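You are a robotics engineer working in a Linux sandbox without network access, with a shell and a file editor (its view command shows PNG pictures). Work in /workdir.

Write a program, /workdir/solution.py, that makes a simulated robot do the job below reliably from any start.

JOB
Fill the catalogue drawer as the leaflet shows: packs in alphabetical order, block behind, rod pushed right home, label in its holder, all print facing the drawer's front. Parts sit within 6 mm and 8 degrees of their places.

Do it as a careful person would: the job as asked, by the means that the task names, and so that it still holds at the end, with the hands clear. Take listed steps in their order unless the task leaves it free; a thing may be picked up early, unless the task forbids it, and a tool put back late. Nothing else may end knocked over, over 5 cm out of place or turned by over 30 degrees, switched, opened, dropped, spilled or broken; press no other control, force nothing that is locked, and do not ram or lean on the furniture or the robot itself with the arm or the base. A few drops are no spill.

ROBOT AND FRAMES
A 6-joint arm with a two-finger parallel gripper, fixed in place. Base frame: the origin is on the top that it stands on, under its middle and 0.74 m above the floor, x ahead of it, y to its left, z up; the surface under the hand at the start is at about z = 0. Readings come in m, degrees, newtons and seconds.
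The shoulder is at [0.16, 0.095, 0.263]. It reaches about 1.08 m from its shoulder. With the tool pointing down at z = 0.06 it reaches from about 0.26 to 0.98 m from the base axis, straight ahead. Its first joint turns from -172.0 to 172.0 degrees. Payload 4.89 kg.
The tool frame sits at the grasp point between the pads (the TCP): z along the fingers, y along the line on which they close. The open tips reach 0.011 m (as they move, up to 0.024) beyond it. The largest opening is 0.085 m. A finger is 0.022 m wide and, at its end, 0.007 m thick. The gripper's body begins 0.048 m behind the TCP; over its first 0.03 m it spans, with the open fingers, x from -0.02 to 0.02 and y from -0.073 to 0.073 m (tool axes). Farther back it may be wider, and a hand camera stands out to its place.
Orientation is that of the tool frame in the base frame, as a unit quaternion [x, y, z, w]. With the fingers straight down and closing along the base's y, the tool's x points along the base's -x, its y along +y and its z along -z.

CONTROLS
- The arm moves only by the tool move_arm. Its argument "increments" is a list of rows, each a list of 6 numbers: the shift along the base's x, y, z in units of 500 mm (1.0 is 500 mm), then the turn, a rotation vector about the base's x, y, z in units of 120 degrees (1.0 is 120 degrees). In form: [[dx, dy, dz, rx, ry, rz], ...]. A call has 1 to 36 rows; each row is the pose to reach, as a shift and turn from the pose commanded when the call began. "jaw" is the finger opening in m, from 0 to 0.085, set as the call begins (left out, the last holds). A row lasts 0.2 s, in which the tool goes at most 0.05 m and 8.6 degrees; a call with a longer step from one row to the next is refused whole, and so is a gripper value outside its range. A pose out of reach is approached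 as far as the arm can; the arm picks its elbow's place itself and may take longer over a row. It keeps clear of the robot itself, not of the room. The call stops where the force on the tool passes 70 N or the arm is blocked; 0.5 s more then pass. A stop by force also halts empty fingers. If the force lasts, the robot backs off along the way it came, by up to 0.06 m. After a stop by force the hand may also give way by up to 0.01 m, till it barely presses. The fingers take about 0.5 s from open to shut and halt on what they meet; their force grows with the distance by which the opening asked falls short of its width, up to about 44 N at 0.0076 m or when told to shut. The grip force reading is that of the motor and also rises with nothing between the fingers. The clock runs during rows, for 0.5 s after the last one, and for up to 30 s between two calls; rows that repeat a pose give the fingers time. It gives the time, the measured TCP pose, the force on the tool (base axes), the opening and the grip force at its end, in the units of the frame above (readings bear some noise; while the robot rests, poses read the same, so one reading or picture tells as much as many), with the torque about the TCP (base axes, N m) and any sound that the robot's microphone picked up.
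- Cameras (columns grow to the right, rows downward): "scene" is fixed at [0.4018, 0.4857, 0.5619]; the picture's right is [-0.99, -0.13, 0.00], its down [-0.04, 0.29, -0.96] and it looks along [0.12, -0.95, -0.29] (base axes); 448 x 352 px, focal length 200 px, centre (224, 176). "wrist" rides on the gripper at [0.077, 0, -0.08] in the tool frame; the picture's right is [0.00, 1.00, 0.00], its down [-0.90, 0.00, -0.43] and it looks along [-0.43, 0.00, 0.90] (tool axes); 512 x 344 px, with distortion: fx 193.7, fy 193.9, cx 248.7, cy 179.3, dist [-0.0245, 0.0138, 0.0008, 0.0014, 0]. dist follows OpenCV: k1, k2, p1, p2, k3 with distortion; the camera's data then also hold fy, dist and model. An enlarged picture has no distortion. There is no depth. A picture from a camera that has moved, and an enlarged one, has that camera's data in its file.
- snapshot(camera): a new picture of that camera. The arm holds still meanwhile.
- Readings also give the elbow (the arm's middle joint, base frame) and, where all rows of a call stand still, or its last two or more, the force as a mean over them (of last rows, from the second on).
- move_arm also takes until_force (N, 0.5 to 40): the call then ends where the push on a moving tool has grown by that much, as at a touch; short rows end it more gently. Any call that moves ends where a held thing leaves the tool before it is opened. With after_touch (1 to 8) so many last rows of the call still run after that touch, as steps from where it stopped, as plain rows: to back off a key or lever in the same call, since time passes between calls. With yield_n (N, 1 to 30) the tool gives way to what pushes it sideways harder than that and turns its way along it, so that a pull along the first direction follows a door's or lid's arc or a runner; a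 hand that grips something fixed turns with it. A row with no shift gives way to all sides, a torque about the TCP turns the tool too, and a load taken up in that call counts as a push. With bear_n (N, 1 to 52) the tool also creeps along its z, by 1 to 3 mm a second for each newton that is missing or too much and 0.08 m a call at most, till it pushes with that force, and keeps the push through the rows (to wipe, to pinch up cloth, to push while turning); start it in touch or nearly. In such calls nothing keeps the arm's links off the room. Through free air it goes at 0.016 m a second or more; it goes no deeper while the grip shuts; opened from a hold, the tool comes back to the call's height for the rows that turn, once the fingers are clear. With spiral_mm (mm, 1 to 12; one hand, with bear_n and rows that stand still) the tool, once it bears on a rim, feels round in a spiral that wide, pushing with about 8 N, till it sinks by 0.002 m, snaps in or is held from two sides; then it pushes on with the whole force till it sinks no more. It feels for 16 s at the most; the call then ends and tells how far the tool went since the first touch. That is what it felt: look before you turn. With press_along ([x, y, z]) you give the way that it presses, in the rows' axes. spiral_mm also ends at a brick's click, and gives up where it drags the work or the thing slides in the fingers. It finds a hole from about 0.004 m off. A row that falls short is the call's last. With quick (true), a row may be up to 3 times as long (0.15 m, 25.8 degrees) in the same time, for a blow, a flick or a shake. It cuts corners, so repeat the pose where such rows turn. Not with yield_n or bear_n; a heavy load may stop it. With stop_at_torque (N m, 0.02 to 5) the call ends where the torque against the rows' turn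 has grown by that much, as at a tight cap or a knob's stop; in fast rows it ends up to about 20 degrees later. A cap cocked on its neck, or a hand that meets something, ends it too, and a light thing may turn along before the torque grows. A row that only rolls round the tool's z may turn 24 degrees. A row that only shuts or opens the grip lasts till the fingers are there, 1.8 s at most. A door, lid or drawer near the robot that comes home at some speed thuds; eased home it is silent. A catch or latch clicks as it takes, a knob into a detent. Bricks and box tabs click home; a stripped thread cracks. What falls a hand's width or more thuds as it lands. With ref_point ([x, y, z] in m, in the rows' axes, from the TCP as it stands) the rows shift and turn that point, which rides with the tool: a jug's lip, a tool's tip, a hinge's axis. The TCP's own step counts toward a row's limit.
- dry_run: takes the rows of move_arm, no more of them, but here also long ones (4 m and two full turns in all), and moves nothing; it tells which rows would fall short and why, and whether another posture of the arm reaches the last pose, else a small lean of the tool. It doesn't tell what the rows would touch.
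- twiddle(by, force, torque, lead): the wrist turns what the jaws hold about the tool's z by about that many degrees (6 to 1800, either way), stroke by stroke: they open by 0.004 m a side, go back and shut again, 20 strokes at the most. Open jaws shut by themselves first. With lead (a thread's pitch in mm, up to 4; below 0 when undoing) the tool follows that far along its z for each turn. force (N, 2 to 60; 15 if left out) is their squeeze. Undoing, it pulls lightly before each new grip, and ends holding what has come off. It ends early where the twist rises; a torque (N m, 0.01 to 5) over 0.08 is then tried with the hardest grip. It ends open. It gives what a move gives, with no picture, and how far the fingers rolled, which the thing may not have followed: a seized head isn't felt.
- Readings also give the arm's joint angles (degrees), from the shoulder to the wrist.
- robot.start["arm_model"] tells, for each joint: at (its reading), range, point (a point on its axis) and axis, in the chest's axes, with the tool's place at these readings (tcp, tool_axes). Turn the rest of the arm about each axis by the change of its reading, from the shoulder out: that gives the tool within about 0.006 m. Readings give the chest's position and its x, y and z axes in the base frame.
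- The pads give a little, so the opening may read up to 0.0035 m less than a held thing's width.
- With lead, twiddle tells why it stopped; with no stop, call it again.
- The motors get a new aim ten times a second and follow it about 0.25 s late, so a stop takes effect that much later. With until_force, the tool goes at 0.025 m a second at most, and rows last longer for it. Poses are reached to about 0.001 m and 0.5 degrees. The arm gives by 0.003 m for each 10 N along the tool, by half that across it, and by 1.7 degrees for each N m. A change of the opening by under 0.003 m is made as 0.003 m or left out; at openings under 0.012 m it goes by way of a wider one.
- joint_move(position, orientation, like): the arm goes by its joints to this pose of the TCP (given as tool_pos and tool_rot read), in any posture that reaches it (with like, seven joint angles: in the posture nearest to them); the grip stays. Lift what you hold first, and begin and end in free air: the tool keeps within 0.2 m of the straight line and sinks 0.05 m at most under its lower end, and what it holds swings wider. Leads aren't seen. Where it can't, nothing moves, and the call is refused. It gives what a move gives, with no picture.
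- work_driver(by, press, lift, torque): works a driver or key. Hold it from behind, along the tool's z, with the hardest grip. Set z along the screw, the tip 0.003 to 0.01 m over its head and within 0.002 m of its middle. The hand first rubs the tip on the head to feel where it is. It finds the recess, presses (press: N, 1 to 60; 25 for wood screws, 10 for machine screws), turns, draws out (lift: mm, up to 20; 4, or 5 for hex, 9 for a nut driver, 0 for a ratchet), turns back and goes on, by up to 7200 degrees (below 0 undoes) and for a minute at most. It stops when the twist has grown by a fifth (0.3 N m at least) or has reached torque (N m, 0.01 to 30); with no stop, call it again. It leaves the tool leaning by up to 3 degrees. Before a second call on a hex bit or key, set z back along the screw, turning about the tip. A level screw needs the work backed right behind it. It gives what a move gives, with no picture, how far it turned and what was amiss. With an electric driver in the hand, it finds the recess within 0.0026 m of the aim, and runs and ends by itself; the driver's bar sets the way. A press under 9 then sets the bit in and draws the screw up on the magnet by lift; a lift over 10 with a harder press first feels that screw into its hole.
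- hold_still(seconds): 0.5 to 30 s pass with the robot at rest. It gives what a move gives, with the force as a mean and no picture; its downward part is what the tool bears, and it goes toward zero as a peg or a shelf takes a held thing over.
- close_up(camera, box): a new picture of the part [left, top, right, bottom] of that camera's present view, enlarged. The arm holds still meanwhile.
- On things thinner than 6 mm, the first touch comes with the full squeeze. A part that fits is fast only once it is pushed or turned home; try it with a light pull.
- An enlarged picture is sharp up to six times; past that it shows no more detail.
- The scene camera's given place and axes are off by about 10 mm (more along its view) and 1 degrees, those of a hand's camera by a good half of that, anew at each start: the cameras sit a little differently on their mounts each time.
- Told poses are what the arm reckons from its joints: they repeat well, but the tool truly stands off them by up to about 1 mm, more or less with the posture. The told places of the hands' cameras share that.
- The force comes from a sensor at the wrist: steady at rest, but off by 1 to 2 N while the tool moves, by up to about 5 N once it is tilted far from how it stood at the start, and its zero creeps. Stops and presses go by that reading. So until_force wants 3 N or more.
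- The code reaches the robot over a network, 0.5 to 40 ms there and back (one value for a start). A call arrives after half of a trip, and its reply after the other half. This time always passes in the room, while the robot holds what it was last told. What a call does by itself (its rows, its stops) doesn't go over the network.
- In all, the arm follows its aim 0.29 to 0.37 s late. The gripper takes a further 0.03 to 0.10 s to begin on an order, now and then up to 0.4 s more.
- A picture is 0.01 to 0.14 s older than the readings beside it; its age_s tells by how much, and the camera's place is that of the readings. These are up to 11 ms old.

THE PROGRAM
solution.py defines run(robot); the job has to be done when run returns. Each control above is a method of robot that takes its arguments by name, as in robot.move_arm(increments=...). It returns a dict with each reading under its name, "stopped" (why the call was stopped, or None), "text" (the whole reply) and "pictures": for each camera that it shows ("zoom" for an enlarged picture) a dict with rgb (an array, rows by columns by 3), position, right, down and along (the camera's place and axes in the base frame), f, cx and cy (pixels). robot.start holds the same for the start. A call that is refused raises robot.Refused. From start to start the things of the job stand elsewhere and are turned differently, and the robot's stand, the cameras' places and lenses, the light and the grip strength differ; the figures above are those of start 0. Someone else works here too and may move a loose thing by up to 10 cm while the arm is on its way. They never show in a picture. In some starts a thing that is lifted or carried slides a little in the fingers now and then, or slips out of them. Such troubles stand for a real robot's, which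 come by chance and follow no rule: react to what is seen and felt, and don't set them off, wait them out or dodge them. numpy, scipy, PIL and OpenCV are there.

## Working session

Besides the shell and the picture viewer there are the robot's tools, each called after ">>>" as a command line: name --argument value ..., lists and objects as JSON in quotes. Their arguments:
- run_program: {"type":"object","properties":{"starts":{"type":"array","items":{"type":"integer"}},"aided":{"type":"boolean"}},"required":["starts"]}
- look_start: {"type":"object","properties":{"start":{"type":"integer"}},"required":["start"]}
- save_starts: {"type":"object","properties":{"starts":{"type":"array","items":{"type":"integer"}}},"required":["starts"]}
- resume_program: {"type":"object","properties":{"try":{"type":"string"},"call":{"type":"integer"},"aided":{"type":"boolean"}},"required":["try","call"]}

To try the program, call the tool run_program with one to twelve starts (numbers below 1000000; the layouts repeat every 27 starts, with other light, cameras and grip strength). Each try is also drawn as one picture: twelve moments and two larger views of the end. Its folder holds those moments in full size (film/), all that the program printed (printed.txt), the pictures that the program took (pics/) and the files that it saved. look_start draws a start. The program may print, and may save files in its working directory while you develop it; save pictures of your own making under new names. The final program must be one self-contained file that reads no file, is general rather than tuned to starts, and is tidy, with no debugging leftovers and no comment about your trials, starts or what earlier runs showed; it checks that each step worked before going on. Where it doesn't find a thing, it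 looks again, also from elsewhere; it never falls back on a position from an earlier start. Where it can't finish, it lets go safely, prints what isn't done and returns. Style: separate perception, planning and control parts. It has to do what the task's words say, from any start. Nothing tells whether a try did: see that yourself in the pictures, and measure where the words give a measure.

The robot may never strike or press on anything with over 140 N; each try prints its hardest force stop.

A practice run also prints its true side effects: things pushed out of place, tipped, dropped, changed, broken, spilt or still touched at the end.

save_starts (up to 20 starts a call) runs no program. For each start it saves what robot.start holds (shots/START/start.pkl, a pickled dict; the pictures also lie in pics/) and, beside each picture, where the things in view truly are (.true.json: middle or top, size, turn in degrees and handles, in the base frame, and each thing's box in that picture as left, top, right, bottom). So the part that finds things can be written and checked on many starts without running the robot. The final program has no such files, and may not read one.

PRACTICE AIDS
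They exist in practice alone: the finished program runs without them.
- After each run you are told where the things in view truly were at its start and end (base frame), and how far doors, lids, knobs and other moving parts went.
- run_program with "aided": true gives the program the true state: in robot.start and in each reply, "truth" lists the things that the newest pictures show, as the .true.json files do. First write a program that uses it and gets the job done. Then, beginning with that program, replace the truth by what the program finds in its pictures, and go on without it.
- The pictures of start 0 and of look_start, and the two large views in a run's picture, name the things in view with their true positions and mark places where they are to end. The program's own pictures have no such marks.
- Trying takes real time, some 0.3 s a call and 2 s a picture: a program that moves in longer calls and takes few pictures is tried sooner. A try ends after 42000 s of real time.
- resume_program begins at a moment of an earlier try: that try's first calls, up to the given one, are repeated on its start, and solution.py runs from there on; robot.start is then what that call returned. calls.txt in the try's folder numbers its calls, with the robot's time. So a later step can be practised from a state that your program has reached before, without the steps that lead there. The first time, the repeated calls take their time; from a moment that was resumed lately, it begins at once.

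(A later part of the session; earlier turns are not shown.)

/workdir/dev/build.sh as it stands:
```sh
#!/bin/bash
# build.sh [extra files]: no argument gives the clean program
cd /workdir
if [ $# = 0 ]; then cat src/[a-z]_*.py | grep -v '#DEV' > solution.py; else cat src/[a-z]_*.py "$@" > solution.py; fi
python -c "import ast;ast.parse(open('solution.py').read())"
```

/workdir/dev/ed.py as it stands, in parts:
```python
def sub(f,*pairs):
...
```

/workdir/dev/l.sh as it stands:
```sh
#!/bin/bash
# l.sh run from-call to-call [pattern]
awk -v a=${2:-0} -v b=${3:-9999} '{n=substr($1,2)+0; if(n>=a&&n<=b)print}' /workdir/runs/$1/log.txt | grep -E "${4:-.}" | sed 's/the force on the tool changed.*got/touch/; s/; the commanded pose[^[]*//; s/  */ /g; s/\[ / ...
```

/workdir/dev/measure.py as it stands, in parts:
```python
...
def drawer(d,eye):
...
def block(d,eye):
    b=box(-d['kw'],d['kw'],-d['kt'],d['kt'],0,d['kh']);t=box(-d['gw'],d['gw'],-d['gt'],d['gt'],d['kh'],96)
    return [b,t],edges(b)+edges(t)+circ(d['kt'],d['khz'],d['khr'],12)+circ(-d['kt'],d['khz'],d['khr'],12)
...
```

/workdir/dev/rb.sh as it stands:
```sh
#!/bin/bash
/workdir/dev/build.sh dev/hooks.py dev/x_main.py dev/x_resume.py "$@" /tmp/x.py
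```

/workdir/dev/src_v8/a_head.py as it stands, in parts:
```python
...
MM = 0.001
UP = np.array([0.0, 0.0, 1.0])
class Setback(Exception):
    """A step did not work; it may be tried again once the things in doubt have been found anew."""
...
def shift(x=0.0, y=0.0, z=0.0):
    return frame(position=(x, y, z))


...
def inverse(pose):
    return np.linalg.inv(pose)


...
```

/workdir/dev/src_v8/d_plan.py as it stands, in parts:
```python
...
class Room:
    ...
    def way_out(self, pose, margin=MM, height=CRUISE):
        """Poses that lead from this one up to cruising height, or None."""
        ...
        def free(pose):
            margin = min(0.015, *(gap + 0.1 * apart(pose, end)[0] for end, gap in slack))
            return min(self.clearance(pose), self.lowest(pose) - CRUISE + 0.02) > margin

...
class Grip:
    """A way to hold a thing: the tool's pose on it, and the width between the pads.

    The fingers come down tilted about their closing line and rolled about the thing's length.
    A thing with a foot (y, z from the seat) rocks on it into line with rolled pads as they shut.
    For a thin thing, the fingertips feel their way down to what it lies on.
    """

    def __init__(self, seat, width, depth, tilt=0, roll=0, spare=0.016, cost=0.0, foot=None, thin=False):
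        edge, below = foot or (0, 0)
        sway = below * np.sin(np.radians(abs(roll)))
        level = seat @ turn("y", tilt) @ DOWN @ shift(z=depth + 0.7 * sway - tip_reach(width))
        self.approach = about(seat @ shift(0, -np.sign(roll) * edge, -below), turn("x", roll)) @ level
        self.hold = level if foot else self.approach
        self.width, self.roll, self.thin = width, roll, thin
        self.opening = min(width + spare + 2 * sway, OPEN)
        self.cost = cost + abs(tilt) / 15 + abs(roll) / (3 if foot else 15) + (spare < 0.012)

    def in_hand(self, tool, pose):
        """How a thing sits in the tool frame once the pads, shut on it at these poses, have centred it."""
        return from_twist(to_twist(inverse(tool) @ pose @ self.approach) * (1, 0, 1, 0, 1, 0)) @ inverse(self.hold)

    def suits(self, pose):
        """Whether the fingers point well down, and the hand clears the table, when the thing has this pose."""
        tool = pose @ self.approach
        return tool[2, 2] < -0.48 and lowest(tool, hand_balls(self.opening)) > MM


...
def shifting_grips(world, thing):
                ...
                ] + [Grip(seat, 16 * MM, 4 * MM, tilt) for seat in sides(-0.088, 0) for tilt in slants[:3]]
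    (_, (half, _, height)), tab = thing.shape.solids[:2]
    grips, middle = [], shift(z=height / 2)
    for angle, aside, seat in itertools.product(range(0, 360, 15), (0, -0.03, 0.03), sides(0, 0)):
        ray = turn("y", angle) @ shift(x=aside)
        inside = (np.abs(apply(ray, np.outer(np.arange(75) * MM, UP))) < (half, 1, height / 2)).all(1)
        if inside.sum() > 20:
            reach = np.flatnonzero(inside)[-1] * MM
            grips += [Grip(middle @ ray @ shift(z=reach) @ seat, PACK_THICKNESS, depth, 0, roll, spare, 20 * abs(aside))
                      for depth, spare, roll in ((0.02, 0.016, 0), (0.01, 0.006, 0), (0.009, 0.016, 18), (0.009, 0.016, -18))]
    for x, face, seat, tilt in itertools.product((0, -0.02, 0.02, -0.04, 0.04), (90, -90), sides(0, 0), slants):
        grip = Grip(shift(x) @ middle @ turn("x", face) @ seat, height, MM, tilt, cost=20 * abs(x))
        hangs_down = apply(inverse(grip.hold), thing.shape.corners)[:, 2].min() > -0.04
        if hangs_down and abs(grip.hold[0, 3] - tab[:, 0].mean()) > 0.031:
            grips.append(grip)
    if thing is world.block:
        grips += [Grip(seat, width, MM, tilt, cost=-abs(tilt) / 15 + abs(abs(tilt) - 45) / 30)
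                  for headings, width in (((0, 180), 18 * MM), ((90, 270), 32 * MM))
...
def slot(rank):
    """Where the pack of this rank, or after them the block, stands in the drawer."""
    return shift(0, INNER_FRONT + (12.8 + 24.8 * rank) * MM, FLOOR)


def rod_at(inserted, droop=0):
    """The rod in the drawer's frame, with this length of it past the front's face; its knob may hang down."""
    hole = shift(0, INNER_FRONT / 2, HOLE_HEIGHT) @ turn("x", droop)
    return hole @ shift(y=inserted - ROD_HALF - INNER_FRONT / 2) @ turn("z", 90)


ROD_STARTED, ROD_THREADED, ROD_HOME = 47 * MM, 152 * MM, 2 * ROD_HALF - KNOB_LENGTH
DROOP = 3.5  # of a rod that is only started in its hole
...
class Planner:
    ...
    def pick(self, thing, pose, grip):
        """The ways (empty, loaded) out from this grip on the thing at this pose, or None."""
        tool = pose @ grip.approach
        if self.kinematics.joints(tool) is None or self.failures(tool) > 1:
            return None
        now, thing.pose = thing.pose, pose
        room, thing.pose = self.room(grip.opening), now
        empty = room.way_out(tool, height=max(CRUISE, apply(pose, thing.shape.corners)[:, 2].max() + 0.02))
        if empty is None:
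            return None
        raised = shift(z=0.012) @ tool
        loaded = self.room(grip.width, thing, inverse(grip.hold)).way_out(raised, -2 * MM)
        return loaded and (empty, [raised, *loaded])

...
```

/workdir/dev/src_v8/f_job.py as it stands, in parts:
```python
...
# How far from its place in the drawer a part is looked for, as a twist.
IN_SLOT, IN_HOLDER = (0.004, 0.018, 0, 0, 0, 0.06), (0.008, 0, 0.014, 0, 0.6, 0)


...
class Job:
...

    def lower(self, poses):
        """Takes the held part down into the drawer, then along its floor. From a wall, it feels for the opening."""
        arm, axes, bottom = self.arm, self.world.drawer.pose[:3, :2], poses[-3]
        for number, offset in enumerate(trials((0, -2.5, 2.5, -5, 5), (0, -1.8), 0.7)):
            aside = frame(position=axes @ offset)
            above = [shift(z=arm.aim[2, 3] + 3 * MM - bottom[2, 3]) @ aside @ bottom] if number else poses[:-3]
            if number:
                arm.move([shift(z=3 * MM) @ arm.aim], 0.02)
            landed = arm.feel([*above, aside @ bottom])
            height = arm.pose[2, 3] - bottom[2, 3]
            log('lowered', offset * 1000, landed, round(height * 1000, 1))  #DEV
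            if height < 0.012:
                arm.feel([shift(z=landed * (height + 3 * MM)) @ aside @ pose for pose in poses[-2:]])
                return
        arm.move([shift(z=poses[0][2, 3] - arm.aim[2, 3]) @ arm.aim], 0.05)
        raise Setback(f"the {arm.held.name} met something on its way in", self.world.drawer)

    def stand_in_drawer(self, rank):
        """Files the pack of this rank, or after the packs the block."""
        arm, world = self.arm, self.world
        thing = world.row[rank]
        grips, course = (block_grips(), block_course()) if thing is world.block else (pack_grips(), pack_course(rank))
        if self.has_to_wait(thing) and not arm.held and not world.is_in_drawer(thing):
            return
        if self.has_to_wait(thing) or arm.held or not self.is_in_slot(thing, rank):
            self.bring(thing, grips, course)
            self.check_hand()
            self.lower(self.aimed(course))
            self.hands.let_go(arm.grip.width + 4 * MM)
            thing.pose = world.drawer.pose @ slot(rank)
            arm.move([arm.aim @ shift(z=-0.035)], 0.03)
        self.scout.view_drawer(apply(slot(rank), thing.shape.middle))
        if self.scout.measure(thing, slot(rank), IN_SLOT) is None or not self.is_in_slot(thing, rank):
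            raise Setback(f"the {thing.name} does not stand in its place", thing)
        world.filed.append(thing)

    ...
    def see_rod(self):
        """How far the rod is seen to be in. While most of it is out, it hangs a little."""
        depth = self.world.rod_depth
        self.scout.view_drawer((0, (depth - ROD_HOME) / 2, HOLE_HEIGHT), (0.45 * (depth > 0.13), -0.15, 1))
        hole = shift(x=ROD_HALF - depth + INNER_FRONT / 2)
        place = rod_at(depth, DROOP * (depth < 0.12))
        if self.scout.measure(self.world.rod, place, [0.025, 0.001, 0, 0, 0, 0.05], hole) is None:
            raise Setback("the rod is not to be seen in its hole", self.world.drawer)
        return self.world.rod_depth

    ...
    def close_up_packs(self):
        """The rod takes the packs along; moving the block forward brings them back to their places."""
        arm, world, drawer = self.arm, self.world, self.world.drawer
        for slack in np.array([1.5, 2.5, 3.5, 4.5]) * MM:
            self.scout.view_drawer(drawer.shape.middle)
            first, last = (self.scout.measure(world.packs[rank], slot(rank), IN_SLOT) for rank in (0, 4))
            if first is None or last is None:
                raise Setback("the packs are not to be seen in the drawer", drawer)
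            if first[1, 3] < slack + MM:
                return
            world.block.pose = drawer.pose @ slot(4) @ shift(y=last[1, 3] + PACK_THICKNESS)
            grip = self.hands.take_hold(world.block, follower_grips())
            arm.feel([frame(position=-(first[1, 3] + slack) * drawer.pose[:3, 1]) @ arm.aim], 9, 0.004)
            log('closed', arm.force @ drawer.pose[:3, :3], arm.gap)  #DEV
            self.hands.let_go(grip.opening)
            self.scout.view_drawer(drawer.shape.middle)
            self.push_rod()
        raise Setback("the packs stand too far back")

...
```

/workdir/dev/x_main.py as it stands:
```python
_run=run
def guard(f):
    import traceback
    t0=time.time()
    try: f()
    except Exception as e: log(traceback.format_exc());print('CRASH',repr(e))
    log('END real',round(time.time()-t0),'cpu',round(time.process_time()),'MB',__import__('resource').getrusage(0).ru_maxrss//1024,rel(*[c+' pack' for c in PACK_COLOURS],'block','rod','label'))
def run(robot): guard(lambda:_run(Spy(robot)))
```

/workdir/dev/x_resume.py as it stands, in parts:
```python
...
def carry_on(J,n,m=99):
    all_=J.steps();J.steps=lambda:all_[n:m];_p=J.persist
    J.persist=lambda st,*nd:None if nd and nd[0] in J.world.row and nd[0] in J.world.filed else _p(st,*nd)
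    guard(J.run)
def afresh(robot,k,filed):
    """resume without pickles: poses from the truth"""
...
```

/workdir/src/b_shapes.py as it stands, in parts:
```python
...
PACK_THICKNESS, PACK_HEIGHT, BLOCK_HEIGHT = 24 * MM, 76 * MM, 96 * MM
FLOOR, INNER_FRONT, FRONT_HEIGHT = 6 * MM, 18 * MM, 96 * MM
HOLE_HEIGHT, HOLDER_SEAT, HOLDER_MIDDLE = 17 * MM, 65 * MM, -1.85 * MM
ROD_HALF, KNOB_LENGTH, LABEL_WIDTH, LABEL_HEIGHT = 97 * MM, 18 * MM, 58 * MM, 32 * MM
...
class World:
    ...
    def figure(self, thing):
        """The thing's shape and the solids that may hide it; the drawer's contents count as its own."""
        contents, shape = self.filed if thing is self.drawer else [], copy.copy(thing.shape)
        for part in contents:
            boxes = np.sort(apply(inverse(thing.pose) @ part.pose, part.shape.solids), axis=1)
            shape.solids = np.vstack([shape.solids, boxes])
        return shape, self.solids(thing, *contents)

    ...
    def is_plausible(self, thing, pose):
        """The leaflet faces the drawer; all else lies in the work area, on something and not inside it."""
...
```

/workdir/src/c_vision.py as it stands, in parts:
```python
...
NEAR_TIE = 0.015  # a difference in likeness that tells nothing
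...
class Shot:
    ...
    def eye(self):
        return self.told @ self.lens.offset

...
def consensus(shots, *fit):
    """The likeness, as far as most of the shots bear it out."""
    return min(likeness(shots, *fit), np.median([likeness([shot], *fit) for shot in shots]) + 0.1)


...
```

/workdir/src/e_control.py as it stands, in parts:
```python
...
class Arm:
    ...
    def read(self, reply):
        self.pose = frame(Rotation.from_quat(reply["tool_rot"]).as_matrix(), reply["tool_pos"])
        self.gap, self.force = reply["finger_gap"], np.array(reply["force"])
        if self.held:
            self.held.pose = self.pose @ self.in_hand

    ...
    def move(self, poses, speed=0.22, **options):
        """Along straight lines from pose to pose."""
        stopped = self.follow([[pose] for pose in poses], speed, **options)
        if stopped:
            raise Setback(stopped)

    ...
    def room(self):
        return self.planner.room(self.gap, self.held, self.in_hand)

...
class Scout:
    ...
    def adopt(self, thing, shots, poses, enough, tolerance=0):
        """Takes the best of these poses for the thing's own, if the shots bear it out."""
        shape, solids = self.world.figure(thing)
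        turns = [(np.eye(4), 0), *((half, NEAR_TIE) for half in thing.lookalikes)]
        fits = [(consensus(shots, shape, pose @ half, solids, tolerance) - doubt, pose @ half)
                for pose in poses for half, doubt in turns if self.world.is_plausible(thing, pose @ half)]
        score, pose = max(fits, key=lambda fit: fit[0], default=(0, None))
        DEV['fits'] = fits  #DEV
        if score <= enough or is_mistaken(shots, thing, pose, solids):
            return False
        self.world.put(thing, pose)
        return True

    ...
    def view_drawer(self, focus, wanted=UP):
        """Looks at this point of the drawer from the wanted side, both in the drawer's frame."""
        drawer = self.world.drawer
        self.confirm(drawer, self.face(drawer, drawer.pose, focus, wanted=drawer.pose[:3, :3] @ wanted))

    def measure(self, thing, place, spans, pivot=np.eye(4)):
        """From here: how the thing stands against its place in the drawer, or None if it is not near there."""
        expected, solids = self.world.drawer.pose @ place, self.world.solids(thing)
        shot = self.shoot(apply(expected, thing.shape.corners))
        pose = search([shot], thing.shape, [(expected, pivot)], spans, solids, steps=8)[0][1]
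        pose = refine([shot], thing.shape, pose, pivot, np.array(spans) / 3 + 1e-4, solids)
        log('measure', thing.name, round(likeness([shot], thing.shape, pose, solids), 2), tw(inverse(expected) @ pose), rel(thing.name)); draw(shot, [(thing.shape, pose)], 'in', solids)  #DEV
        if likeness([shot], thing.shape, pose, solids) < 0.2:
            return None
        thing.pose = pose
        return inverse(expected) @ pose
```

```bash
cd /workdir && cp -r src dev/src_v9 && python - <<'E'
exec(open('/workdir/dev/ed.py').read())
sub('src/e_control.py',
('''        """Takes the best of these poses for the thing's own, if the shots bear it out."""
        shape, solids = self.world.figure(thing)
        turns = [(np.eye(4), 0), *((half, NEAR_TIE) for half in thing.lookalikes)]
        fits = [(consensus(shots, shape, pose @ half, solids, tolerance) - doubt, pose @ half)
                for pose in poses for half, doubt in turns if self.world.is_plausible(thing, pose @ half)]
''','''        """Takes the best of these poses for the thing's own, if the shots bear it out.

        Their lookalikes are tried too; but one view does not tell which way round a fallen thing lies.
        """
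        shape, solids = self.world.figure(thing)
        options = [(pose, 0) for pose in poses]
        options += [(pose @ half, NEAR_TIE) for pose in poses for half in thing.lookalikes
                    if len(shots) > 1 or abs(pose[2, 2]) > 0.9]
        fits = [(consensus(shots, shape, pose, solids, tolerance) - doubt, pose)
                for pose, doubt in options if self.world.is_plausible(thing, pose)]
'''),
('''        thing.pose = pose
        return inverse(expected) @ pose
''','''        thing.pose = pose
        return inverse(expected) @ pose

    def gauge(self, focus, wanted, *parts):
        """Measures parts that are known to be in the drawer, if need be from other sides than the wanted one."""
        for sway in ((0, 0, 0), (0.4, 0, 0), (-0.4, 0, 0), (0, -0.4, 0), (0, 0.4, 0)):
            self.view_drawer(focus, np.add(wanted, sway))
            offsets = [self.measure(*part) for part in parts]
            unseen = [part[0] for part, offset in zip(parts, offsets) if offset is None]
            if not unseen:
                return offsets
        raise Setback(f"the {unseen[0].name} is not to be seen in the drawer", self.world.drawer)
'''))
sub('src/f_job.py',
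('''            thing.pose = world.drawer.pose @ slot(rank)
            arm.move(''','''            self.expect_in_slots(rank + 1)
            arm.move('''),
('''    def lower(self, poses):''','''    def expect_in_slots(self, count):
        """The parts in the drawer nudge one another, so the first of the row are no longer just where they were seen."""
        for rank, part in enumerate(self.world.row[:count]):
            part.pose = self.world.drawer.pose @ slot(rank)

    def lower(self, poses):'''),
('''        self.scout.view_drawer((0, (depth - ROD_HOME) / 2, HOLE_HEIGHT), (0.45 * (depth > 0.13), -0.15, 1))
        hole = shift(x=ROD_HALF - depth + INNER_FRONT / 2)
        place = rod_at(depth, DROOP * (depth < 0.12))
        if self.scout.measure(self.world.rod, place, [0.025, 0.001, 0, 0, 0, 0.05], hole) is None:
            raise Setback("the rod is not to be seen in its hole", self.world.drawer)
''','''        focus, wanted = (0, (depth - ROD_HOME) / 2, HOLE_HEIGHT), (0.45 * (depth > 0.13), -0.15, 1)
        place, hole = rod_at(depth, DROOP * (depth < 0.12)), shift(x=ROD_HALF - depth + INNER_FRONT / 2)
        self.scout.gauge(focus, wanted, (self.world.rod, place, IN_HOLE, hole))
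'''),
('''IN_SLOT, IN_HOLDER = (0.004, 0.018, 0, 0, 0, 0.06), (0.008, 0, 0.014, 0, 0.6, 0)
''','''IN_SLOT, IN_HOLE, IN_HOLDER = (0.004, 0.018, 0, 0, 0, 0.06), (0.025, 0.001, 0, 0, 0, 0.05), (0.008, 0, 0.014, 0, 0.6, 0)
'''),
('''            self.scout.view_drawer(drawer.shape.middle)
            first, last = (self.scout.measure(world.packs[rank], slot(rank), IN_SLOT) for rank in (0, 4))
            if first is None or last is None:
                raise Setback("the packs are not to be seen in the drawer", drawer)
            if first[1, 3] < slack + MM:
                return
            world.block.pose = drawer.pose @ slot(4) @ shift(y=last[1, 3] + PACK_THICKNESS)
''','''            self.expect_in_slots(len(world.row))
            packs = [(world.packs[rank], slot(rank), IN_SLOT) for rank in (0, 1, 4)]
            first, second, last = (offset[1, 3] for offset in self.scout.gauge(drawer.shape.middle, UP, *packs))
            excess = max(first, second - 1.5 * MM)
            if excess < slack + MM:
                return
            world.block.pose = drawer.pose @ slot(4) @ shift(y=last + PACK_THICKNESS)
'''),
('-(first[1, 3] + slack)','-(excess + slack)'))
sub('src/d_plan.py',
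('''    A thing with a foot (y, z from the seat) rocks on it into line with rolled pads as they shut.
''','''    A thing with a foot (y, z from the seat) rocks on it into line with rolled pads as they shut;
    if the foot is the seat itself, it swings into line only once it hangs free.
'''),
('''        self.hold = level if foot else self.approach
''','''        self.hold = level if foot else self.approach
        self.first_hold = level if below else self.approach
'''),
('self.room(grip.width, thing, inverse(grip.hold)).way_out(raised','self.room(grip.width, thing, inverse(grip.first_hold)).way_out(raised'),
('''            grips += [Grip(middle @ ray @ shift(z=reach) @ seat, PACK_THICKNESS, depth, 0, roll, spare, 20 * abs(aside))
''','''            edge = middle @ ray @ shift(z=reach) @ seat
            grips += [Grip(edge, PACK_THICKNESS, depth, 0, roll, spare, 20 * abs(aside), (0, 0))
'''))
E
grep -n "\.hold\b" src/*.py | cut -c1-170; grep -n "Grip(" src/d_plan.py | cut -c1-190; grep -n "def hand_balls" -A22 src/*.py | cut -d- -f3- ; cat /tmp/x.py
```

```text
src/d_plan.py:196:        self.hold = level if foot else self.approach
src/d_plan.py:204:        return from_twist(to_twist(inverse(tool) @ pose @ self.approach) * (1, 0, 1, 0, 1, 0)) @ inverse(self.hold)
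src/d_plan.py:280:    return [grip for grip in edge_grips(LABEL_WIDTH, (35, -35, 44, -44, 52, -52)) if grip.hold[1, 2] > 0 > grip.hold[2, 2]]
src/d_plan.py:308:        hangs_down = apply(inverse(grip.hold), thing.shape.corners)[:, 2].min() > -0.04
src/d_plan.py:309:        if hangs_down and abs(grip.hold[0, 3] - tab[:, 0].mean()) > 0.031:
src/d_plan.py:470:        poses = [world.drawer.pose @ step @ grip.hold for step in course]
src/d_plan.py:471:        room = self.room(grip.width, thing, inverse(grip.hold), world.with_(world.drawer))
src/d_plan.py:502:            return sorted(steep, key=lambda grip: grip.cost + 8 * max((pose @ grip.hold)[2, 2] for pose in poses))
src/d_plan.py:512:            onward = [grip for grip in grips if any((pose @ grip.hold)[2, 2] < -0.7 for pose in thing.stances + stances)]
src/d_plan.py:564:            tools = [pose @ grip.hold for pose in poses]
src/d_plan.py:565:            if self.room(grip.width, drawer, inverse(grip.hold), group).along(*tools) > 4 * MM:
src/f_job.py:200:        stopped = arm.follow([[pose @ grip.hold for pose in poses[1:]]], 0.025)
src/f_job.py:201:        self.world.put(drawer, upright(arm.pose @ inverse(grip.hold)))
src/f_job.py:363:        arm.move([drawer.pose @ rod_at(depth) @ grip.hold], 0.01)
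src/f_job.py:365:        rod.pose = arm.pose @ inverse(grip.hold)
219:    return [Grip(seat, PACK_THICKNESS, (depth - abs(tilt) / 10) * MM, tilt, roll, spare, 12 - depth, (0.012, PACK_HEIGHT))
227:    return [Grip(shift(*(low + high)[:2] / 2) @ seat, (high - low)[1], (13 - abs(tilt) / 5) * MM, tilt, spare=0.012)
232:    return [Grip(seat, width, 15 * MM, tilt, roll, cost=cost, foot=(0.012, BLOCK_HEIGHT))
239:    return [Grip(seat, 18 * MM, (18 - abs(tilt) / 5) * MM, tilt, spare=0.012)
246:    return [Grip(seat, 2 * MM, (10 - abs(tilt) / 10) * MM, tilt, roll, foot=(0, LABEL_HEIGHT))
248:            ] + [Grip(seat, LABEL_WIDTH, (10 - abs(tilt) / 10) * MM, tilt, spare=0.012, cost=7)
254:    return [Grip(*sides(x, 0, [180]), 5 * MM, 3.3 * MM + deeper - abs(tilt) * 0.2 * MM, tilt, roll, cost=-200 * deeper)
260:    return [Grip(*sides(-0.09, 0, [heading]), 16 * MM, depth * MM, tilt, cost=-depth / 4) for heading, tilt, depth in
266:    return [Grip(shift(y=INNER_FRONT / 2) @ seat, INNER_FRONT, (11 - abs(tilt) / 5) * MM, tilt, spare=0.012)
272:    return [Grip(shift(z=LABEL_HEIGHT / 2) @ turn("x", face) @ seat @ shift(x=-4 * MM * np.sign(tilt)), width,
288:            Grip(half @ seat, 2 * MM, 8 * MM, tilt) for half in (np.eye(4), half_turns(LABEL_HEIGHT)[0])
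291:        return [Grip(seat, 5 * MM, depth * MM - 11 * MM * np.tan(np.radians(abs(tilt))), tilt, roll, spare,
295:                ] + [Grip(seat, 16 * MM, 4 * MM, tilt) for seat in sides(-0.088, 0) for tilt in slants[:3]]
304:            grips += [Grip(edge, PACK_THICKNESS, depth, 0, roll, spare, 20 * abs(aside), (0, 0))
307:        grip = Grip(shift(x) @ middle @ turn("x", face) @ seat, height, MM, tilt, cost=20 * abs(x))
312:        grips += [Grip(seat, width, MM, tilt, cost=-abs(tilt) / 15 + abs(abs(tilt) - 45) / 30)
src/d_plan.py:66:def hand_balls(gap):
    """Balls (x, y, z, radius) in the tool frame that outline the gripper and its camera."""
    half, tip = gap / 2 / MM, tip_reach(gap) / MM
    finger = [(11, out, up) for out in (0, 7) for up in (0, 9, 18, 28)]
    finger += [(7, 14.5, up) for up in (8, 18, 30)] + [(19.5, 3, 38), (19.5, 18, 40), (19.5, 33, 48), (19.5, 10, 55)]
    balls = [(x, side * (half + out), tip - up, 0) for wide, out, up in finger
             for x in (-wide, 0, wide) for side in (-1, 1)]
    balls += [(0, y, -68, 23) for y in (-52, -26, 0, 26, 52)] + [(0, y, -95, 25) for y in (-48, 48)]
    balls += [(-39, 0, -94, 23), (-39, 0, -122, 23), (83, 0, -93, 20), (85, 0, -110, 20), (55, 0, -118, 22)]
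    return np.array(balls + [(0, 0, z, 46) for z in (-115, -150, -190)]) * MM


def lowest(pose, balls):
    return (apply(pose, balls[:, :3])[:, 2] - balls[:, 3]).min()


def escapes(pose, rise):
    """Ways up from a pose that has no free way out; the straightest first."""
    asides = [turn("z", heading)[:3, 0] * length for length in (0.03, 0.08) for heading in range(0, 360, 45)]
    return [[frame(position=offset) @ pose for offset in (aside / 2 + min(rise, 0.02) * UP, aside + rise * UP)]
            for aside in (0 * UP, *asides)]


def run(robot):
    J=afresh(robot,418,7);W=J.world
    W.rod.pose=W.drawer.pose@rod_at(ROD_HOME)
    CHAOS.update(p=1,only=['label'],span=15,seen={'label'},left={})
    _h=J.scout.hunt;n=[0]
    def hunt(t):
        r=_h(t);n[0]+=not r
        if n[0]>1: raise SystemExit
        return r
    J.scout.hunt=hunt
    carry_on(J,13,14)
```

```bash
cd /workdir && cat > /tmp/x.py <<'E'
def run(robot):
    J=afresh(robot,510,4);W=J.world
    W.packs[4].pose=None;W.packs[4].lost_at=np.array([.1,.55,0])
    carry_on(J,7,8)
E
bash dev/rb.sh
```

```text
(no output)
```

>>> resume_program --try "109_start510" --call 218 --aided true

```text
start 510: the program ran to its end; ended at 589 s after 119 calls; force stops 0; side effects: none; picture: runs/112_start510/film.png
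truly, at the start (base frame, m): oak catalogue drawer middle [0.223, 0.496, 0.048], turned 118.0 degrees; red card pack middle [0.292, 0.285, 0.046], turned -64.0 degrees; yellow card pack middle [0.125, 0.869, 0.046], turned -57.0 degrees; green card pack middle [0.395, 0.622, 0.046], turned -77.0 degrees; blue card pack middle [0.178, 0.739, 0.046], turned 151.0 degrees; purple card pack middle [0.256, 0.939, 0.046], turned -110.0 degrees; follower block middle [0.287, 0.731, 0.048], turned -71.0 degrees; brass card rod middle [0.041, 0.21, 0.02], turned 35.0 degrees; drawer label middle [0.417, 0.13, 0.022], turned -61.0 degrees; catalogue leaflet middle [0.558, 0.487, 0.133], turned -95.0 degrees; rod rest middle [0.041, 0.21, 0.012], turned -55.0 degrees
truly, at the end (base frame, m): oak catalogue drawer middle [0.223, 0.496, 0.048], turned 118.0 degrees; red card pack middle [0.265, 0.519, 0.052], turned 118.0 degrees; yellow card pack middle [0.243, 0.506, 0.052], turned 117.0 degrees; green card pack middle [0.221, 0.495, 0.052], turned 118.0 degrees; blue card pack middle [0.199, 0.483, 0.052], turned 118.0 degrees; purple card pack middle [0.177, 0.472, 0.052], turned 118.0 degrees; follower block middle [0.287, 0.731, 0.048], turned -71.0 degrees; brass card rod middle [0.041, 0.21, 0.02], turned 35.0 degrees; drawer label middle [0.417, 0.13, 0.022], turned -61.0 degrees; rod rest middle [0.041, 0.21, 0.012], turned -55.0 degrees
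The drawer is filled.
```

```bash
cd /workdir && dev/l.sh 112_start510 0 999 | cut -c1-170 | tail -40; cat dev/x_chaos.py | head -30
```

```text
[40 430] calibration [-9.51 1.59 -1.41 0.4 0.17 0.17] [0.27 0.27 0.26 0.3 ]
[40 430] STEP (4,) cpu 8
[46 443] REJECT purple pack [0.26 0.26 0.23] [91.27 560.64 12.01] -90.0 [-0. 1. 0.] T[92. 564. 44.] y88.0 t103
[49 446] REJECT purple pack [0.26 0.26 0.23] [86.47 564.27 12. ] 84.2 [-0. -1. 0.] T[92. 564. 44.] y88.0 t103
[52 448] REJECT purple pack [0.3 0.25 0.23] [109.79 572.31 12. ] 93.3 [-0. 1. 0.] T[92. 564. 44.] y88.0 t103
[55 451] REJECT purple pack [0.29 0.22 0.21] [109.62 573.23 12.01] 93.3 [0. 1. -0.] T[92. 564. 44.] y88.0 t103
[64 463] askew at [100. 540. 40.]
[64 463] accept3 purple pack [0.79 0.79 0.79] [91.95 564.05 44.74] 87.9 [-0.43 -0.87 -0.22] T[92. 564. 44.] y88.0 t103
[67 495] accept purple pack [0.66] [91.24 563.61 44.75] 87.9 [-0.44 -0.87 -0.22] T[92. 564. 44.] y88.0 t103
[71 504] gripped purple pack 0.0752 [2.3 -0.3 3. ] [-0.34 -0.19 -0.23 -0.15 -0.22 -0.02]
[72 505] SETDOWN purple pack [0.09 0.31 0.06] [-1. 0. 0.]
[77 513] hand purple pack 0.62 [0.87 1.4 -0.08 -0.04 -0.06 1.35] gap 0.0752 [167.74 351.52 182.83] nom [169.16 351.55 183.65] T[169. 351. 183.] y119.0 t90
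[80 524] STOP row 5: touch [-1.1, -0.1, -0.3] [0.1022, 0.3459, 0.0735] 0.0752
[85 531] accept purple pack [0.74] [93.85 353.63 62.51] -30.3 [-1. -0. -0.] T[94. 354. 63.] y20.0 t90
[94 542] accept3 purple pack [0.76 0.58 0.57] [93.62 353.72 62.58] 41.7 [-1. -0. 0.] T[94. 354. 63.] y20.0 t90
[97 548] accept purple pack [0.66] [94.03 353.6 62.5 ] -13.0 [-1. -0. -0.] T[94. 354. 63.] y20.0 t90
[101 560] gripped purple pack 0.0238 [0.2 0.7 2.8] [0.3 0.09 -0.72 -0.12 0.02 0.02]
[107 569] accept drawer [0.66] [223.06 495.71 48.23] 117.5 T[223. 496. 48.] y118.0 t0
[108 569] hand purple pack 0.71 [0.87 0.27 -0.55 0.22 -0.18 0.01] gap 0.0238 [153.66 459.63 168.76] nom [153.97 458.97 169.33] T[154. 459. 169.] y118.0 t12
[109 576] lowered [0. 0.] False -0.1
[118 588] accept drawer [0.76] [223.22 496.15 48.42] 117.5 T[223. 496. 48.] y118.0 t0
[119 588] measure purple pack 0.81 [0.03 -0.19 -0. -0. 0. 0.26] R[0.4 129.6 52. ] y0.0 t0
[119 588] STEP withdraw cpu 105
[119 588] END real 202 cpu 105 MB 422 R[0.6 29.8 52. ] y0.0 t0 R[-0.6 55.3 52. ] y-1.0 t0 R[0.1 79.9 52. ] y0.0 t0 R[-0.2 105. 52. ] y0.0 t0 R[0.4 129.6 52. ] y0.0 t0 R[1
# practice only: lets go of carried things on purpose
import random
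CHAOS=dict(p=0.8,left={},seen=set(),only=None,span=45)
_send=Arm.send
def _csend(s,rows,**k):
    t=s.held
    if t and 'until_force' not in k and 'jaw' not in k and (not CHAOS['only'] or t.name in CHAOS['only']):
        if t.name not in CHAOS['seen']:
            CHAOS['seen'].add(t.name)
            if random.random()<CHAOS['p']: CHAOS['left'][t.name]=random.randint(7,CHAOS['span'])
        n=CHAOS['left'].get(t.name)
        if n is not None:
            if n<=len(rows):
                del CHAOS['left'][t.name];_send(s,rows[:max(n,1)]);log('CHAOS',t.name,t.middle*1000)
                _send(s,[s.aim]*3,jaw=min(s.gap+.012,.085));_send(s,[s.aim]*3,jaw=0);return 'chaos'
            CHAOS['left'][t.name]=n-len(rows)
    return _send(s,rows,**k)
Arm.send=_csend
```

>>> resume_program --try "109_start510" --call 305 --aided true

```text
start 510: the program ran to its end; ended at 796 s after 142 calls; force stops 0; side effects: none; picture: runs/113_start510/film.png
truly, at the start (base frame, m): oak catalogue drawer middle [0.223, 0.496, 0.048], turned 118.0 degrees; red card pack middle [0.292, 0.285, 0.046], turned -64.0 degrees; yellow card pack middle [0.125, 0.869, 0.046], turned -57.0 degrees; green card pack middle [0.395, 0.622, 0.046], turned -77.0 degrees; blue card pack middle [0.178, 0.739, 0.046], turned 151.0 degrees; purple card pack middle [0.256, 0.939, 0.046], turned -110.0 degrees; follower block middle [0.287, 0.731, 0.048], turned -71.0 degrees; brass card rod middle [0.041, 0.21, 0.02], turned 35.0 degrees; drawer label middle [0.417, 0.13, 0.022], turned -61.0 degrees; catalogue leaflet middle [0.558, 0.487, 0.133], turned -95.0 degrees; rod rest middle [0.041, 0.21, 0.012], turned -55.0 degrees
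truly, at the end (base frame, m): oak catalogue drawer middle [0.223, 0.496, 0.048], turned 118.0 degrees; red card pack middle [0.265, 0.519, 0.052], turned 118.0 degrees; yellow card pack middle [0.243, 0.506, 0.052], turned 118.0 degrees; green card pack middle [0.221, 0.495, 0.052], turned 118.0 degrees; blue card pack middle [0.199, 0.483, 0.052], turned 118.0 degrees; purple card pack middle [0.177, 0.473, 0.052], turned 118.0 degrees; follower block middle [0.287, 0.731, 0.048], turned -71.0 degrees; brass card rod middle [0.041, 0.21, 0.02], turned 35.0 degrees; drawer label middle [0.417, 0.13, 0.022], turned -61.0 degrees; rod rest middle [0.041, 0.21, 0.012], turned -55.0 degrees; catalogue leaflet middle [0.558, 0.487, 0.133], turned -95.0 degrees; slotted label stand middle [0.417, 0.13, 0.007], turned -61.0 degrees
The drawer is filled.
```

>>> resume_program --try "109_start510" --call 262 --aided true

```text
start 510: the program ran to its end; ended at 685 s after 118 calls; force stops 0; side effects: none; picture: runs/114_start510/film.png
truly, at the start (base frame, m): oak catalogue drawer middle [0.223, 0.496, 0.048], turned 118.0 degrees; red card pack middle [0.292, 0.285, 0.046], turned -64.0 degrees; yellow card pack middle [0.125, 0.869, 0.046], turned -57.0 degrees; green card pack middle [0.395, 0.622, 0.046], turned -77.0 degrees; blue card pack middle [0.178, 0.739, 0.046], turned 151.0 degrees; purple card pack middle [0.256, 0.939, 0.046], turned -110.0 degrees; follower block middle [0.287, 0.731, 0.048], turned -71.0 degrees; brass card rod middle [0.041, 0.21, 0.02], turned 35.0 degrees; drawer label middle [0.417, 0.13, 0.022], turned -61.0 degrees; catalogue leaflet middle [0.558, 0.487, 0.133], turned -95.0 degrees; rod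 rest middle [0.041, 0.21, 0.012], turned -55.0 degrees
truly, at the end (base frame, m): oak catalogue drawer middle [0.223, 0.496, 0.048], turned 118.0 degrees; red card pack middle [0.265, 0.519, 0.052], turned 118.0 degrees; yellow card pack middle [0.243, 0.506, 0.052], turned 118.0 degrees; green card pack middle [0.221, 0.495, 0.052], turned 118.0 degrees; blue card pack middle [0.199, 0.483, 0.052], turned 118.0 degrees; purple card pack middle [0.178, 0.471, 0.052], turned 118.0 degrees; follower block middle [0.287, 0.731, 0.048], turned -71.0 degrees; brass card rod middle [0.041, 0.21, 0.02], turned 35.0 degrees; drawer label middle [0.417, 0.13, 0.022], turned -61.0 degrees; rod rest middle [0.041, 0.21, 0.012], turned -55.0 degrees
The drawer is filled.
```

```bash
cd /workdir && for r in $(ls runs | tail -2); do echo == $r; dev/l.sh $r 0 999 'gripped|SETDOWN|hand|STOP|etback|measure|SHORT|DRAG' | cut -c1-150 | tail -24; done
```

```text
== 113_start510
[63 666] gripped purple pack 0.0752 [2.9 -0.9 1.3] [0.23 -0.17 -0.39 0.07 -0.2 0.02]
[64 667] SETDOWN purple pack [0.07 0.31 0.06] [-1. 0. 0.]
[69 676] hand purple pack 0.61 [0.87 0.21 0.26 -0.04 -0.09 -0.12] gap 0.0752 [167.8 286.23 182.6 ] nom [167.83 285.88 183.4 ] T[168. 286. 183.] y-66.0
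[93 719] gripped purple pack 0.0238 [-0.6 1.2 0.7] [0.15 0.29 -0.48 -0.1 -0.03 0.21]
[94 720] SETDOWN purple pack [0.1 0.34 0. ] [0. 0. 1.]
[99 728] hand purple pack 0.55 [0.95 0.36 -0.57 -0.15 0.08 0.36] gap 0.0238 [172.39 326.13 165.88] nom [173.48 326.4 166.45] T[173. 327. 167.] y169.0 
[124 770] gripped purple pack 0.0238 [-0.9 -2.4 6.5] [-0.11 0.44 0.26 -0.35 -0.07 0.19]
[131 777] hand purple pack 0.65 [0.33 0.48 -0.29 0.62 0.03 0.19] gap 0.0238 [154.53 460.23 168.02] nom [154.63 459.88 168.3 ] T[154. 461. 169.] y118.0
[142 796] measure purple pack 0.82 [2. -0.44 -0.01 -0. 0. 0.17] R[1.3 129.1 52. ] y0.0 t0
== 114_start510
[69 604] gripped purple pack 0.0238 [2.8 0.3 -2.8] [-0.17 0.2 -0.4 0.01 -0.03 0.27]
[70 605] SETDOWN purple pack [0.13 0.33 0.06] [-1. 0. 0.]
[75 612] hand purple pack 0.52 [2.21 -0.07 0.39 -0.16 0.25 0.09] gap 0.0238 [119.76 448.86 181.09] nom [120. 448.55 183.5 ] T[120. 449. 182.] y-146.0 
[100 657] gripped purple pack 0.0238 [1.2 0.4 3.1] [-0.36 -0.09 -0.46 -0.04 -0.21 -0.1 ]
[107 666] hand purple pack 0.69 [0.31 0.58 -0.78 0.31 -0.04 0.04] gap 0.0238 [153.96 459.53 168.6 ] nom [154.22 459.35 169.43] T[155. 459. 169.] y118.
[118 685] measure purple pack 0.82 [0.02 -0.59 -0.01 -0. 0. 0.24] R[-0.9 129.2 52. ] y0.0 t0
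```

```bash
cd /workdir && bash dev/build.sh && cp -r src dev/src_v10 && grep -c 'DEV' solution.py; grep -n '\blog(\|draw(\|open(\|pickle\|truth' solution.py; awk 'length>125' solution.py | wc -l; python -m pyflakes solution.py; md5sum solution.py
```

```text
0
601:        red, green, blue = np.moveaxis(np.log(rgb + 8), -1, 0)
2502:    def withdraw(self):
3
1f972ea1413de8aa427bd8271c84a3e2  solution.py
python3.13: No module named pyflakes
```

>>> run_program --starts '[594,595,596,597,598,599,600]'

```text
start 594: the program ran to its end; ended at 710 s after 416 calls; force stops 0; side effects: none; picture: runs/115_start594/film.png
truly, at the start (base frame, m): oak catalogue drawer middle [0.543, -0.336, 0.048], turned -92.0 degrees; red card pack middle [0.288, -0.414, 0.046], turned -53.0 degrees; yellow card pack middle [0.765, -0.104, 0.046], turned 139.0 degrees; green card pack middle [0.744, -0.416, 0.046], turned -21.0 degrees; blue card pack middle [0.766, -0.224, 0.046], turned 147.0 degrees; purple card pack middle [0.955, -0.332, 0.046], turned -156.0 degrees; follower block middle [0.779, -0.309, 0.048], turned 177.0 degrees; brass card rod middle [0.254, -0.103, 0.02], turned -85.0 degrees; drawer label middle [0.151, -0.313, 0.022], turned -149.0 degrees
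truly, at the end (base frame, m): oak catalogue drawer middle [0.547, -0.337, 0.048], turned -92.0 degrees; red card pack middle [0.501, -0.336, 0.052], turned -92.0 degrees; yellow card pack middle [0.525, -0.337, 0.052], turned -92.0 degrees; green card pack middle [0.549, -0.336, 0.052], turned -92.0 degrees; blue card pack middle [0.573, -0.339, 0.052], turned -92.0 degrees; purple card pack middle [0.597, -0.339, 0.052], turned -92.0 degrees; follower block middle [0.621, -0.339, 0.054], turned -92.0 degrees; brass card rod middle [0.548, -0.337, 0.017], turned -92.0 degrees; drawer label middle [0.468, -0.335, 0.081], turned -92.0 degrees; catalogue leaflet middle [0.567, -0.581, 0.133], turned 176.0 degrees; slotted label stand middle [0.151, -0.313, 0.007], turned -149.0 degrees; rod rest middle [0.254, -0.101, 0.012], turned -175.0 degrees
The drawer is filled.

start 595: the program ran to its end; ended at 741 s after 433 calls; force stops 0; side effects: none; picture: runs/115_start595/film.png
truly, at the start (base frame, m): oak catalogue drawer middle [0.293, 0.511, 0.048], turned 8.0 degrees; red card pack middle [0.317, 0.22, 0.046], turned -64.0 degrees; yellow card pack middle [0.197, 0.859, 0.046], turned -7.0 degrees; green card pack middle [0.409, 0.775, 0.046], turned -78.0 degrees; blue card pack middle [0.106, 0.659, 0.046], turned -111.0 degrees; purple card pack middle [0.327, 0.892, 0.046], turned -97.0 degrees; follower block middle [0.271, 0.741, 0.048], turned -85.0 degrees; brass card rod middle [0.173, 0.178, 0.02], turned -34.0 degrees; drawer label middle [0.497, 0.12, 0.022], turned -89.0 degrees; catalogue leaflet middle [0.576, 0.387, 0.133], turned -84.0 degrees
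truly, at the end (base frame, m): oak catalogue drawer middle [0.292, 0.513, 0.048], turned 8.0 degrees; red card pack middle [0.3, 0.467, 0.052], turned 8.0 degrees; yellow card pack middle [0.295, 0.491, 0.052], turned 8.0 degrees; green card pack middle [0.293, 0.515, 0.052], turned 8.0 degrees; blue card pack middle [0.289, 0.539, 0.052], turned 8.0 degrees; purple card pack middle [0.285, 0.565, 0.052], turned 8.0 degrees; follower block middle [0.281, 0.589, 0.054], turned -172.0 degrees; brass card rod middle [0.292, 0.513, 0.017], turned 8.0 degrees; drawer label middle [0.304, 0.434, 0.081], turned 8.0 degrees; catalogue leaflet middle [0.576, 0.387, 0.133], turned -84.0 degrees; rod rest middle [0.172, 0.178, 0.012], turned -123.0 degrees
The drawer is filled.

start 596: the program ran to its end; ended at 702 s after 411 calls; force stops 0; side effects: none; picture: runs/115_start596/film.png
truly, at the start (base frame, m): oak catalogue drawer middle [0.547, -0.306, 0.048], turned 124.0 degrees; red card pack middle [0.351, -0.339, 0.046], turned -123.0 degrees; yellow card pack middle [0.898, -0.101, 0.046], turned -121.0 degrees; green card pack middle [0.833, -0.442, 0.046], turned 10.0 degrees; blue card pack middle [0.782, -0.228, 0.046], turned 163.0 degrees; purple card pack middle [0.913, -0.356, 0.046], turned -155.0 degrees; follower block middle [0.755, -0.328, 0.048], turned -137.0 degrees; brass card rod middle [0.38, -0.117, 0.02], turned -62.0 degrees; drawer label middle [0.106, -0.279, 0.022], turned 162.0 degrees; rod rest middle [0.379, -0.118, 0.012], turned -152.0 degrees
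truly, at the end (base frame, m): oak catalogue drawer middle [0.544, -0.307, 0.048], turned 124.0 degrees; red card pack middle [0.582, -0.28, 0.052], turned 124.0 degrees; yellow card pack middle [0.562, -0.294, 0.052], turned 124.0 degrees; green card pack middle [0.542, -0.308, 0.052], turned 124.0 degrees; blue card pack middle [0.522, -0.321, 0.052], turned 124.0 degrees; purple card pack middle [0.498, -0.338, 0.052], turned 124.0 degrees; follower block middle [0.478, -0.351, 0.054], turned 124.0 degrees; brass card rod middle [0.543, -0.308, 0.017], turned 124.0 degrees; drawer label middle [0.61, -0.263, 0.081], turned 124.0 degrees; rod rest middle [0.38, -0.118, 0.012], turned -152.0 degrees; catalogue leaflet middle [0.524, -0.601, 0.133], turned 178.0 degrees
The drawer is filled.

start 597: the program ran to its end; ended at 711 s after 415 calls; force stops 0; side effects: none; picture: runs/115_start597/film.png
truly, at the start (base frame, m): oak catalogue drawer middle [0.551, -0.315, 0.048], turned 23.0 degrees; red card pack middle [0.322, -0.293, 0.046], turned -135.0 degrees; yellow card pack middle [0.893, -0.103, 0.046], turned -149.0 degrees; green card pack middle [0.748, -0.428, 0.046], turned 21.0 degrees; blue card pack middle [0.669, -0.118, 0.046], turned 122.0 degrees; purple card pack middle [0.924, -0.442, 0.046], turned 76.0 degrees; follower block middle [0.794, -0.242, 0.048], turned 179.0 degrees; brass card rod middle [0.37, -0.124, 0.02], turned -99.0 degrees; drawer label middle [0.218, -0.274, 0.022], turned -173.0 degrees
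truly, at the end (base frame, m): oak catalogue drawer middle [0.551, -0.317, 0.048], turned 24.0 degrees; red card pack middle [0.569, -0.359, 0.052], turned 24.0 degrees; yellow card pack middle [0.56, -0.337, 0.052], turned 24.0 degrees; green card pack middle [0.55, -0.315, 0.052], turned 24.0 degrees; blue card pack middle [0.541, -0.293, 0.052], turned 24.0 degrees; purple card pack middle [0.531, -0.27, 0.052], turned 24.0 degrees; follower block middle [0.519, -0.244, 0.054], turned -156.0 degrees; brass card rod middle [0.551, -0.316, 0.017], turned 24.0 degrees; drawer label middle [0.584, -0.389, 0.081], turned 24.0 degrees; catalogue leaflet middle [0.475, -0.606, 0.133], turned 179.0 degrees
The drawer is filled.

start 598: the program ran to its end; ended at 707 s after 411 calls; force stops 0; side effects: none; picture: runs/115_start598/film.png
truly, at the start (base frame, m): oak catalogue drawer middle [0.178, 0.38, 0.048], turned 82.0 degrees; red card pack middle [0.35, 0.226, 0.046], turned -60.0 degrees; yellow card pack middle [0.156, 0.778, 0.046], turned 119.0 degrees; green card pack middle [0.327, 0.681, 0.046], turned -89.0 degrees; blue card pack middle [0.048, 0.563, 0.046], turned -139.0 degrees; purple card pack middle [0.376, 0.702, 0.046], turned -95.0 degrees; follower block middle [0.254, 0.609, 0.048], turned -65.0 degrees; brass card rod middle [0.216, 0.135, 0.02], turned -12.0 degrees; drawer label middle [0.328, 0.104, 0.022], turned -87.0 degrees; catalogue leaflet middle [0.551, 0.428, 0.133], turned -82.0 degrees; slotted label stand middle [0.328, 0.104, 0.007], turned -87.0 degrees; rod rest middle [0.216, 0.135, 0.012], turned -102.0 degrees
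truly, at the end (base frame, m): oak catalogue drawer middle [0.176, 0.38, 0.048], turned 68.0 degrees; red card pack middle [0.219, 0.364, 0.052], turned 68.0 degrees; yellow card pack middle [0.195, 0.372, 0.052], turned 68.0 degrees; green card pack middle [0.173, 0.381, 0.052], turned 68.0 degrees; blue card pack middle [0.151, 0.391, 0.052], turned 68.0 degrees; purple card pack middle [0.128, 0.399, 0.052], turned 68.0 degrees; follower block middle [0.106, 0.407, 0.054], turned -112.0 degrees; brass card rod middle [0.175, 0.38, 0.017], turned 68.0 degrees; drawer label middle [0.25, 0.35, 0.081], turned 68.0 degrees; slotted label stand middle [0.328, 0.104, 0.007], turned -87.0 degrees; rod rest middle [0.215, 0.135, 0.012], turned -101.0 degrees; catalogue leaflet middle [0.551, 0.428, 0.133], turned -82.0 degrees
The drawer is filled.

start 599: the program ran to its end; ended at 769 s after 474 calls; force stops 0; side effects: none; picture: runs/115_start599/film.png
truly, at the start (base frame, m): oak catalogue drawer middle [0.33, 0.431, 0.048], turned 92.0 degrees; red card pack middle [0.268, 0.101, 0.046], turned -82.0 degrees; yellow card pack middle [0.23, 0.744, 0.046], turned 92.0 degrees; green card pack middle [0.4, 0.654, 0.046], turned -101.0 degrees; blue card pack middle [0.22, 0.558, 0.046], turned 165.0 degrees; purple card pack middle [0.281, 0.826, 0.046], turned 90.0 degrees; follower block middle [0.323, 0.611, 0.048], turned -83.0 degrees; brass card rod middle [0.154, 0.182, 0.02], turned -38.0 degrees
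truly, at the end (base frame, m): oak catalogue drawer middle [0.331, 0.43, 0.048], turned 93.0 degrees; red card pack middle [0.376, 0.433, 0.052], turned 92.0 degrees; yellow card pack middle [0.352, 0.432, 0.052], turned 92.0 degrees; green card pack middle [0.328, 0.429, 0.052], turned 92.0 degrees; blue card pack middle [0.304, 0.428, 0.052], turned 92.0 degrees; purple card pack middle [0.28, 0.427, 0.052], turned 92.0 degrees; follower block middle [0.256, 0.427, 0.054], turned 92.0 degrees; brass card rod middle [0.331, 0.43, 0.017], turned 93.0 degrees; drawer label middle [0.41, 0.433, 0.081], turned 92.0 degrees; catalogue leaflet middle [0.59, 0.491, 0.133], turned -103.0 degrees; slotted label stand middle [0.476, 0.099, 0.007], turned -73.0 degrees
The drawer is filled.

start 600: the program ran to its end; ended at 639 s after 387 calls; force stops 0; side effects: none; picture: runs/115_start600/film.png
truly, at the start (base frame, m): oak catalogue drawer middle [0.51, -0.313, 0.048], turned -146.0 degrees; red card pack middle [0.283, -0.324, 0.046], turned -162.0 degrees; yellow card pack middle [0.86, -0.16, 0.046], turned 155.0 degrees; green card pack middle [0.737, -0.392, 0.046], turned -157.0 degrees; blue card pack middle [0.648, -0.09, 0.046], turned 3.0 degrees; purple card pack middle [0.923, -0.285, 0.046], turned -165.0 degrees; follower block middle [0.724, -0.306, 0.048], turned 166.0 degrees; brass card rod middle [0.215, -0.225, 0.02], turned -74.0 degrees; drawer label middle [0.176, -0.326, 0.022], turned 173.0 degrees; catalogue leaflet middle [0.507, -0.584, 0.133], turned -175.0 degrees
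truly, at the end (base frame, m): oak catalogue drawer middle [0.515, -0.321, 0.048], turned -145.0 degrees; red card pack middle [0.49, -0.284, 0.052], turned -145.0 degrees; yellow card pack middle [0.503, -0.304, 0.052], turned -145.0 degrees; green card pack middle [0.517, -0.324, 0.052], turned -145.0 degrees; blue card pack middle [0.531, -0.344, 0.052], turned -145.0 degrees; purple card pack middle [0.544, -0.364, 0.052], turned -145.0 degrees; follower block middle [0.559, -0.383, 0.054], turned 35.0 degrees; brass card rod middle [0.516, -0.322, 0.017], turned -145.0 degrees; drawer label middle [0.47, -0.256, 0.081], turned -145.0 degrees; rod rest middle [0.215, -0.226, 0.012], turned -164.0 degrees; slotted label stand middle [0.176, -0.326, 0.007], turned 173.0 degrees; catalogue leaflet middle [0.507, -0.584, 0.133], turned -175.0 degrees
The drawer is filled.
```

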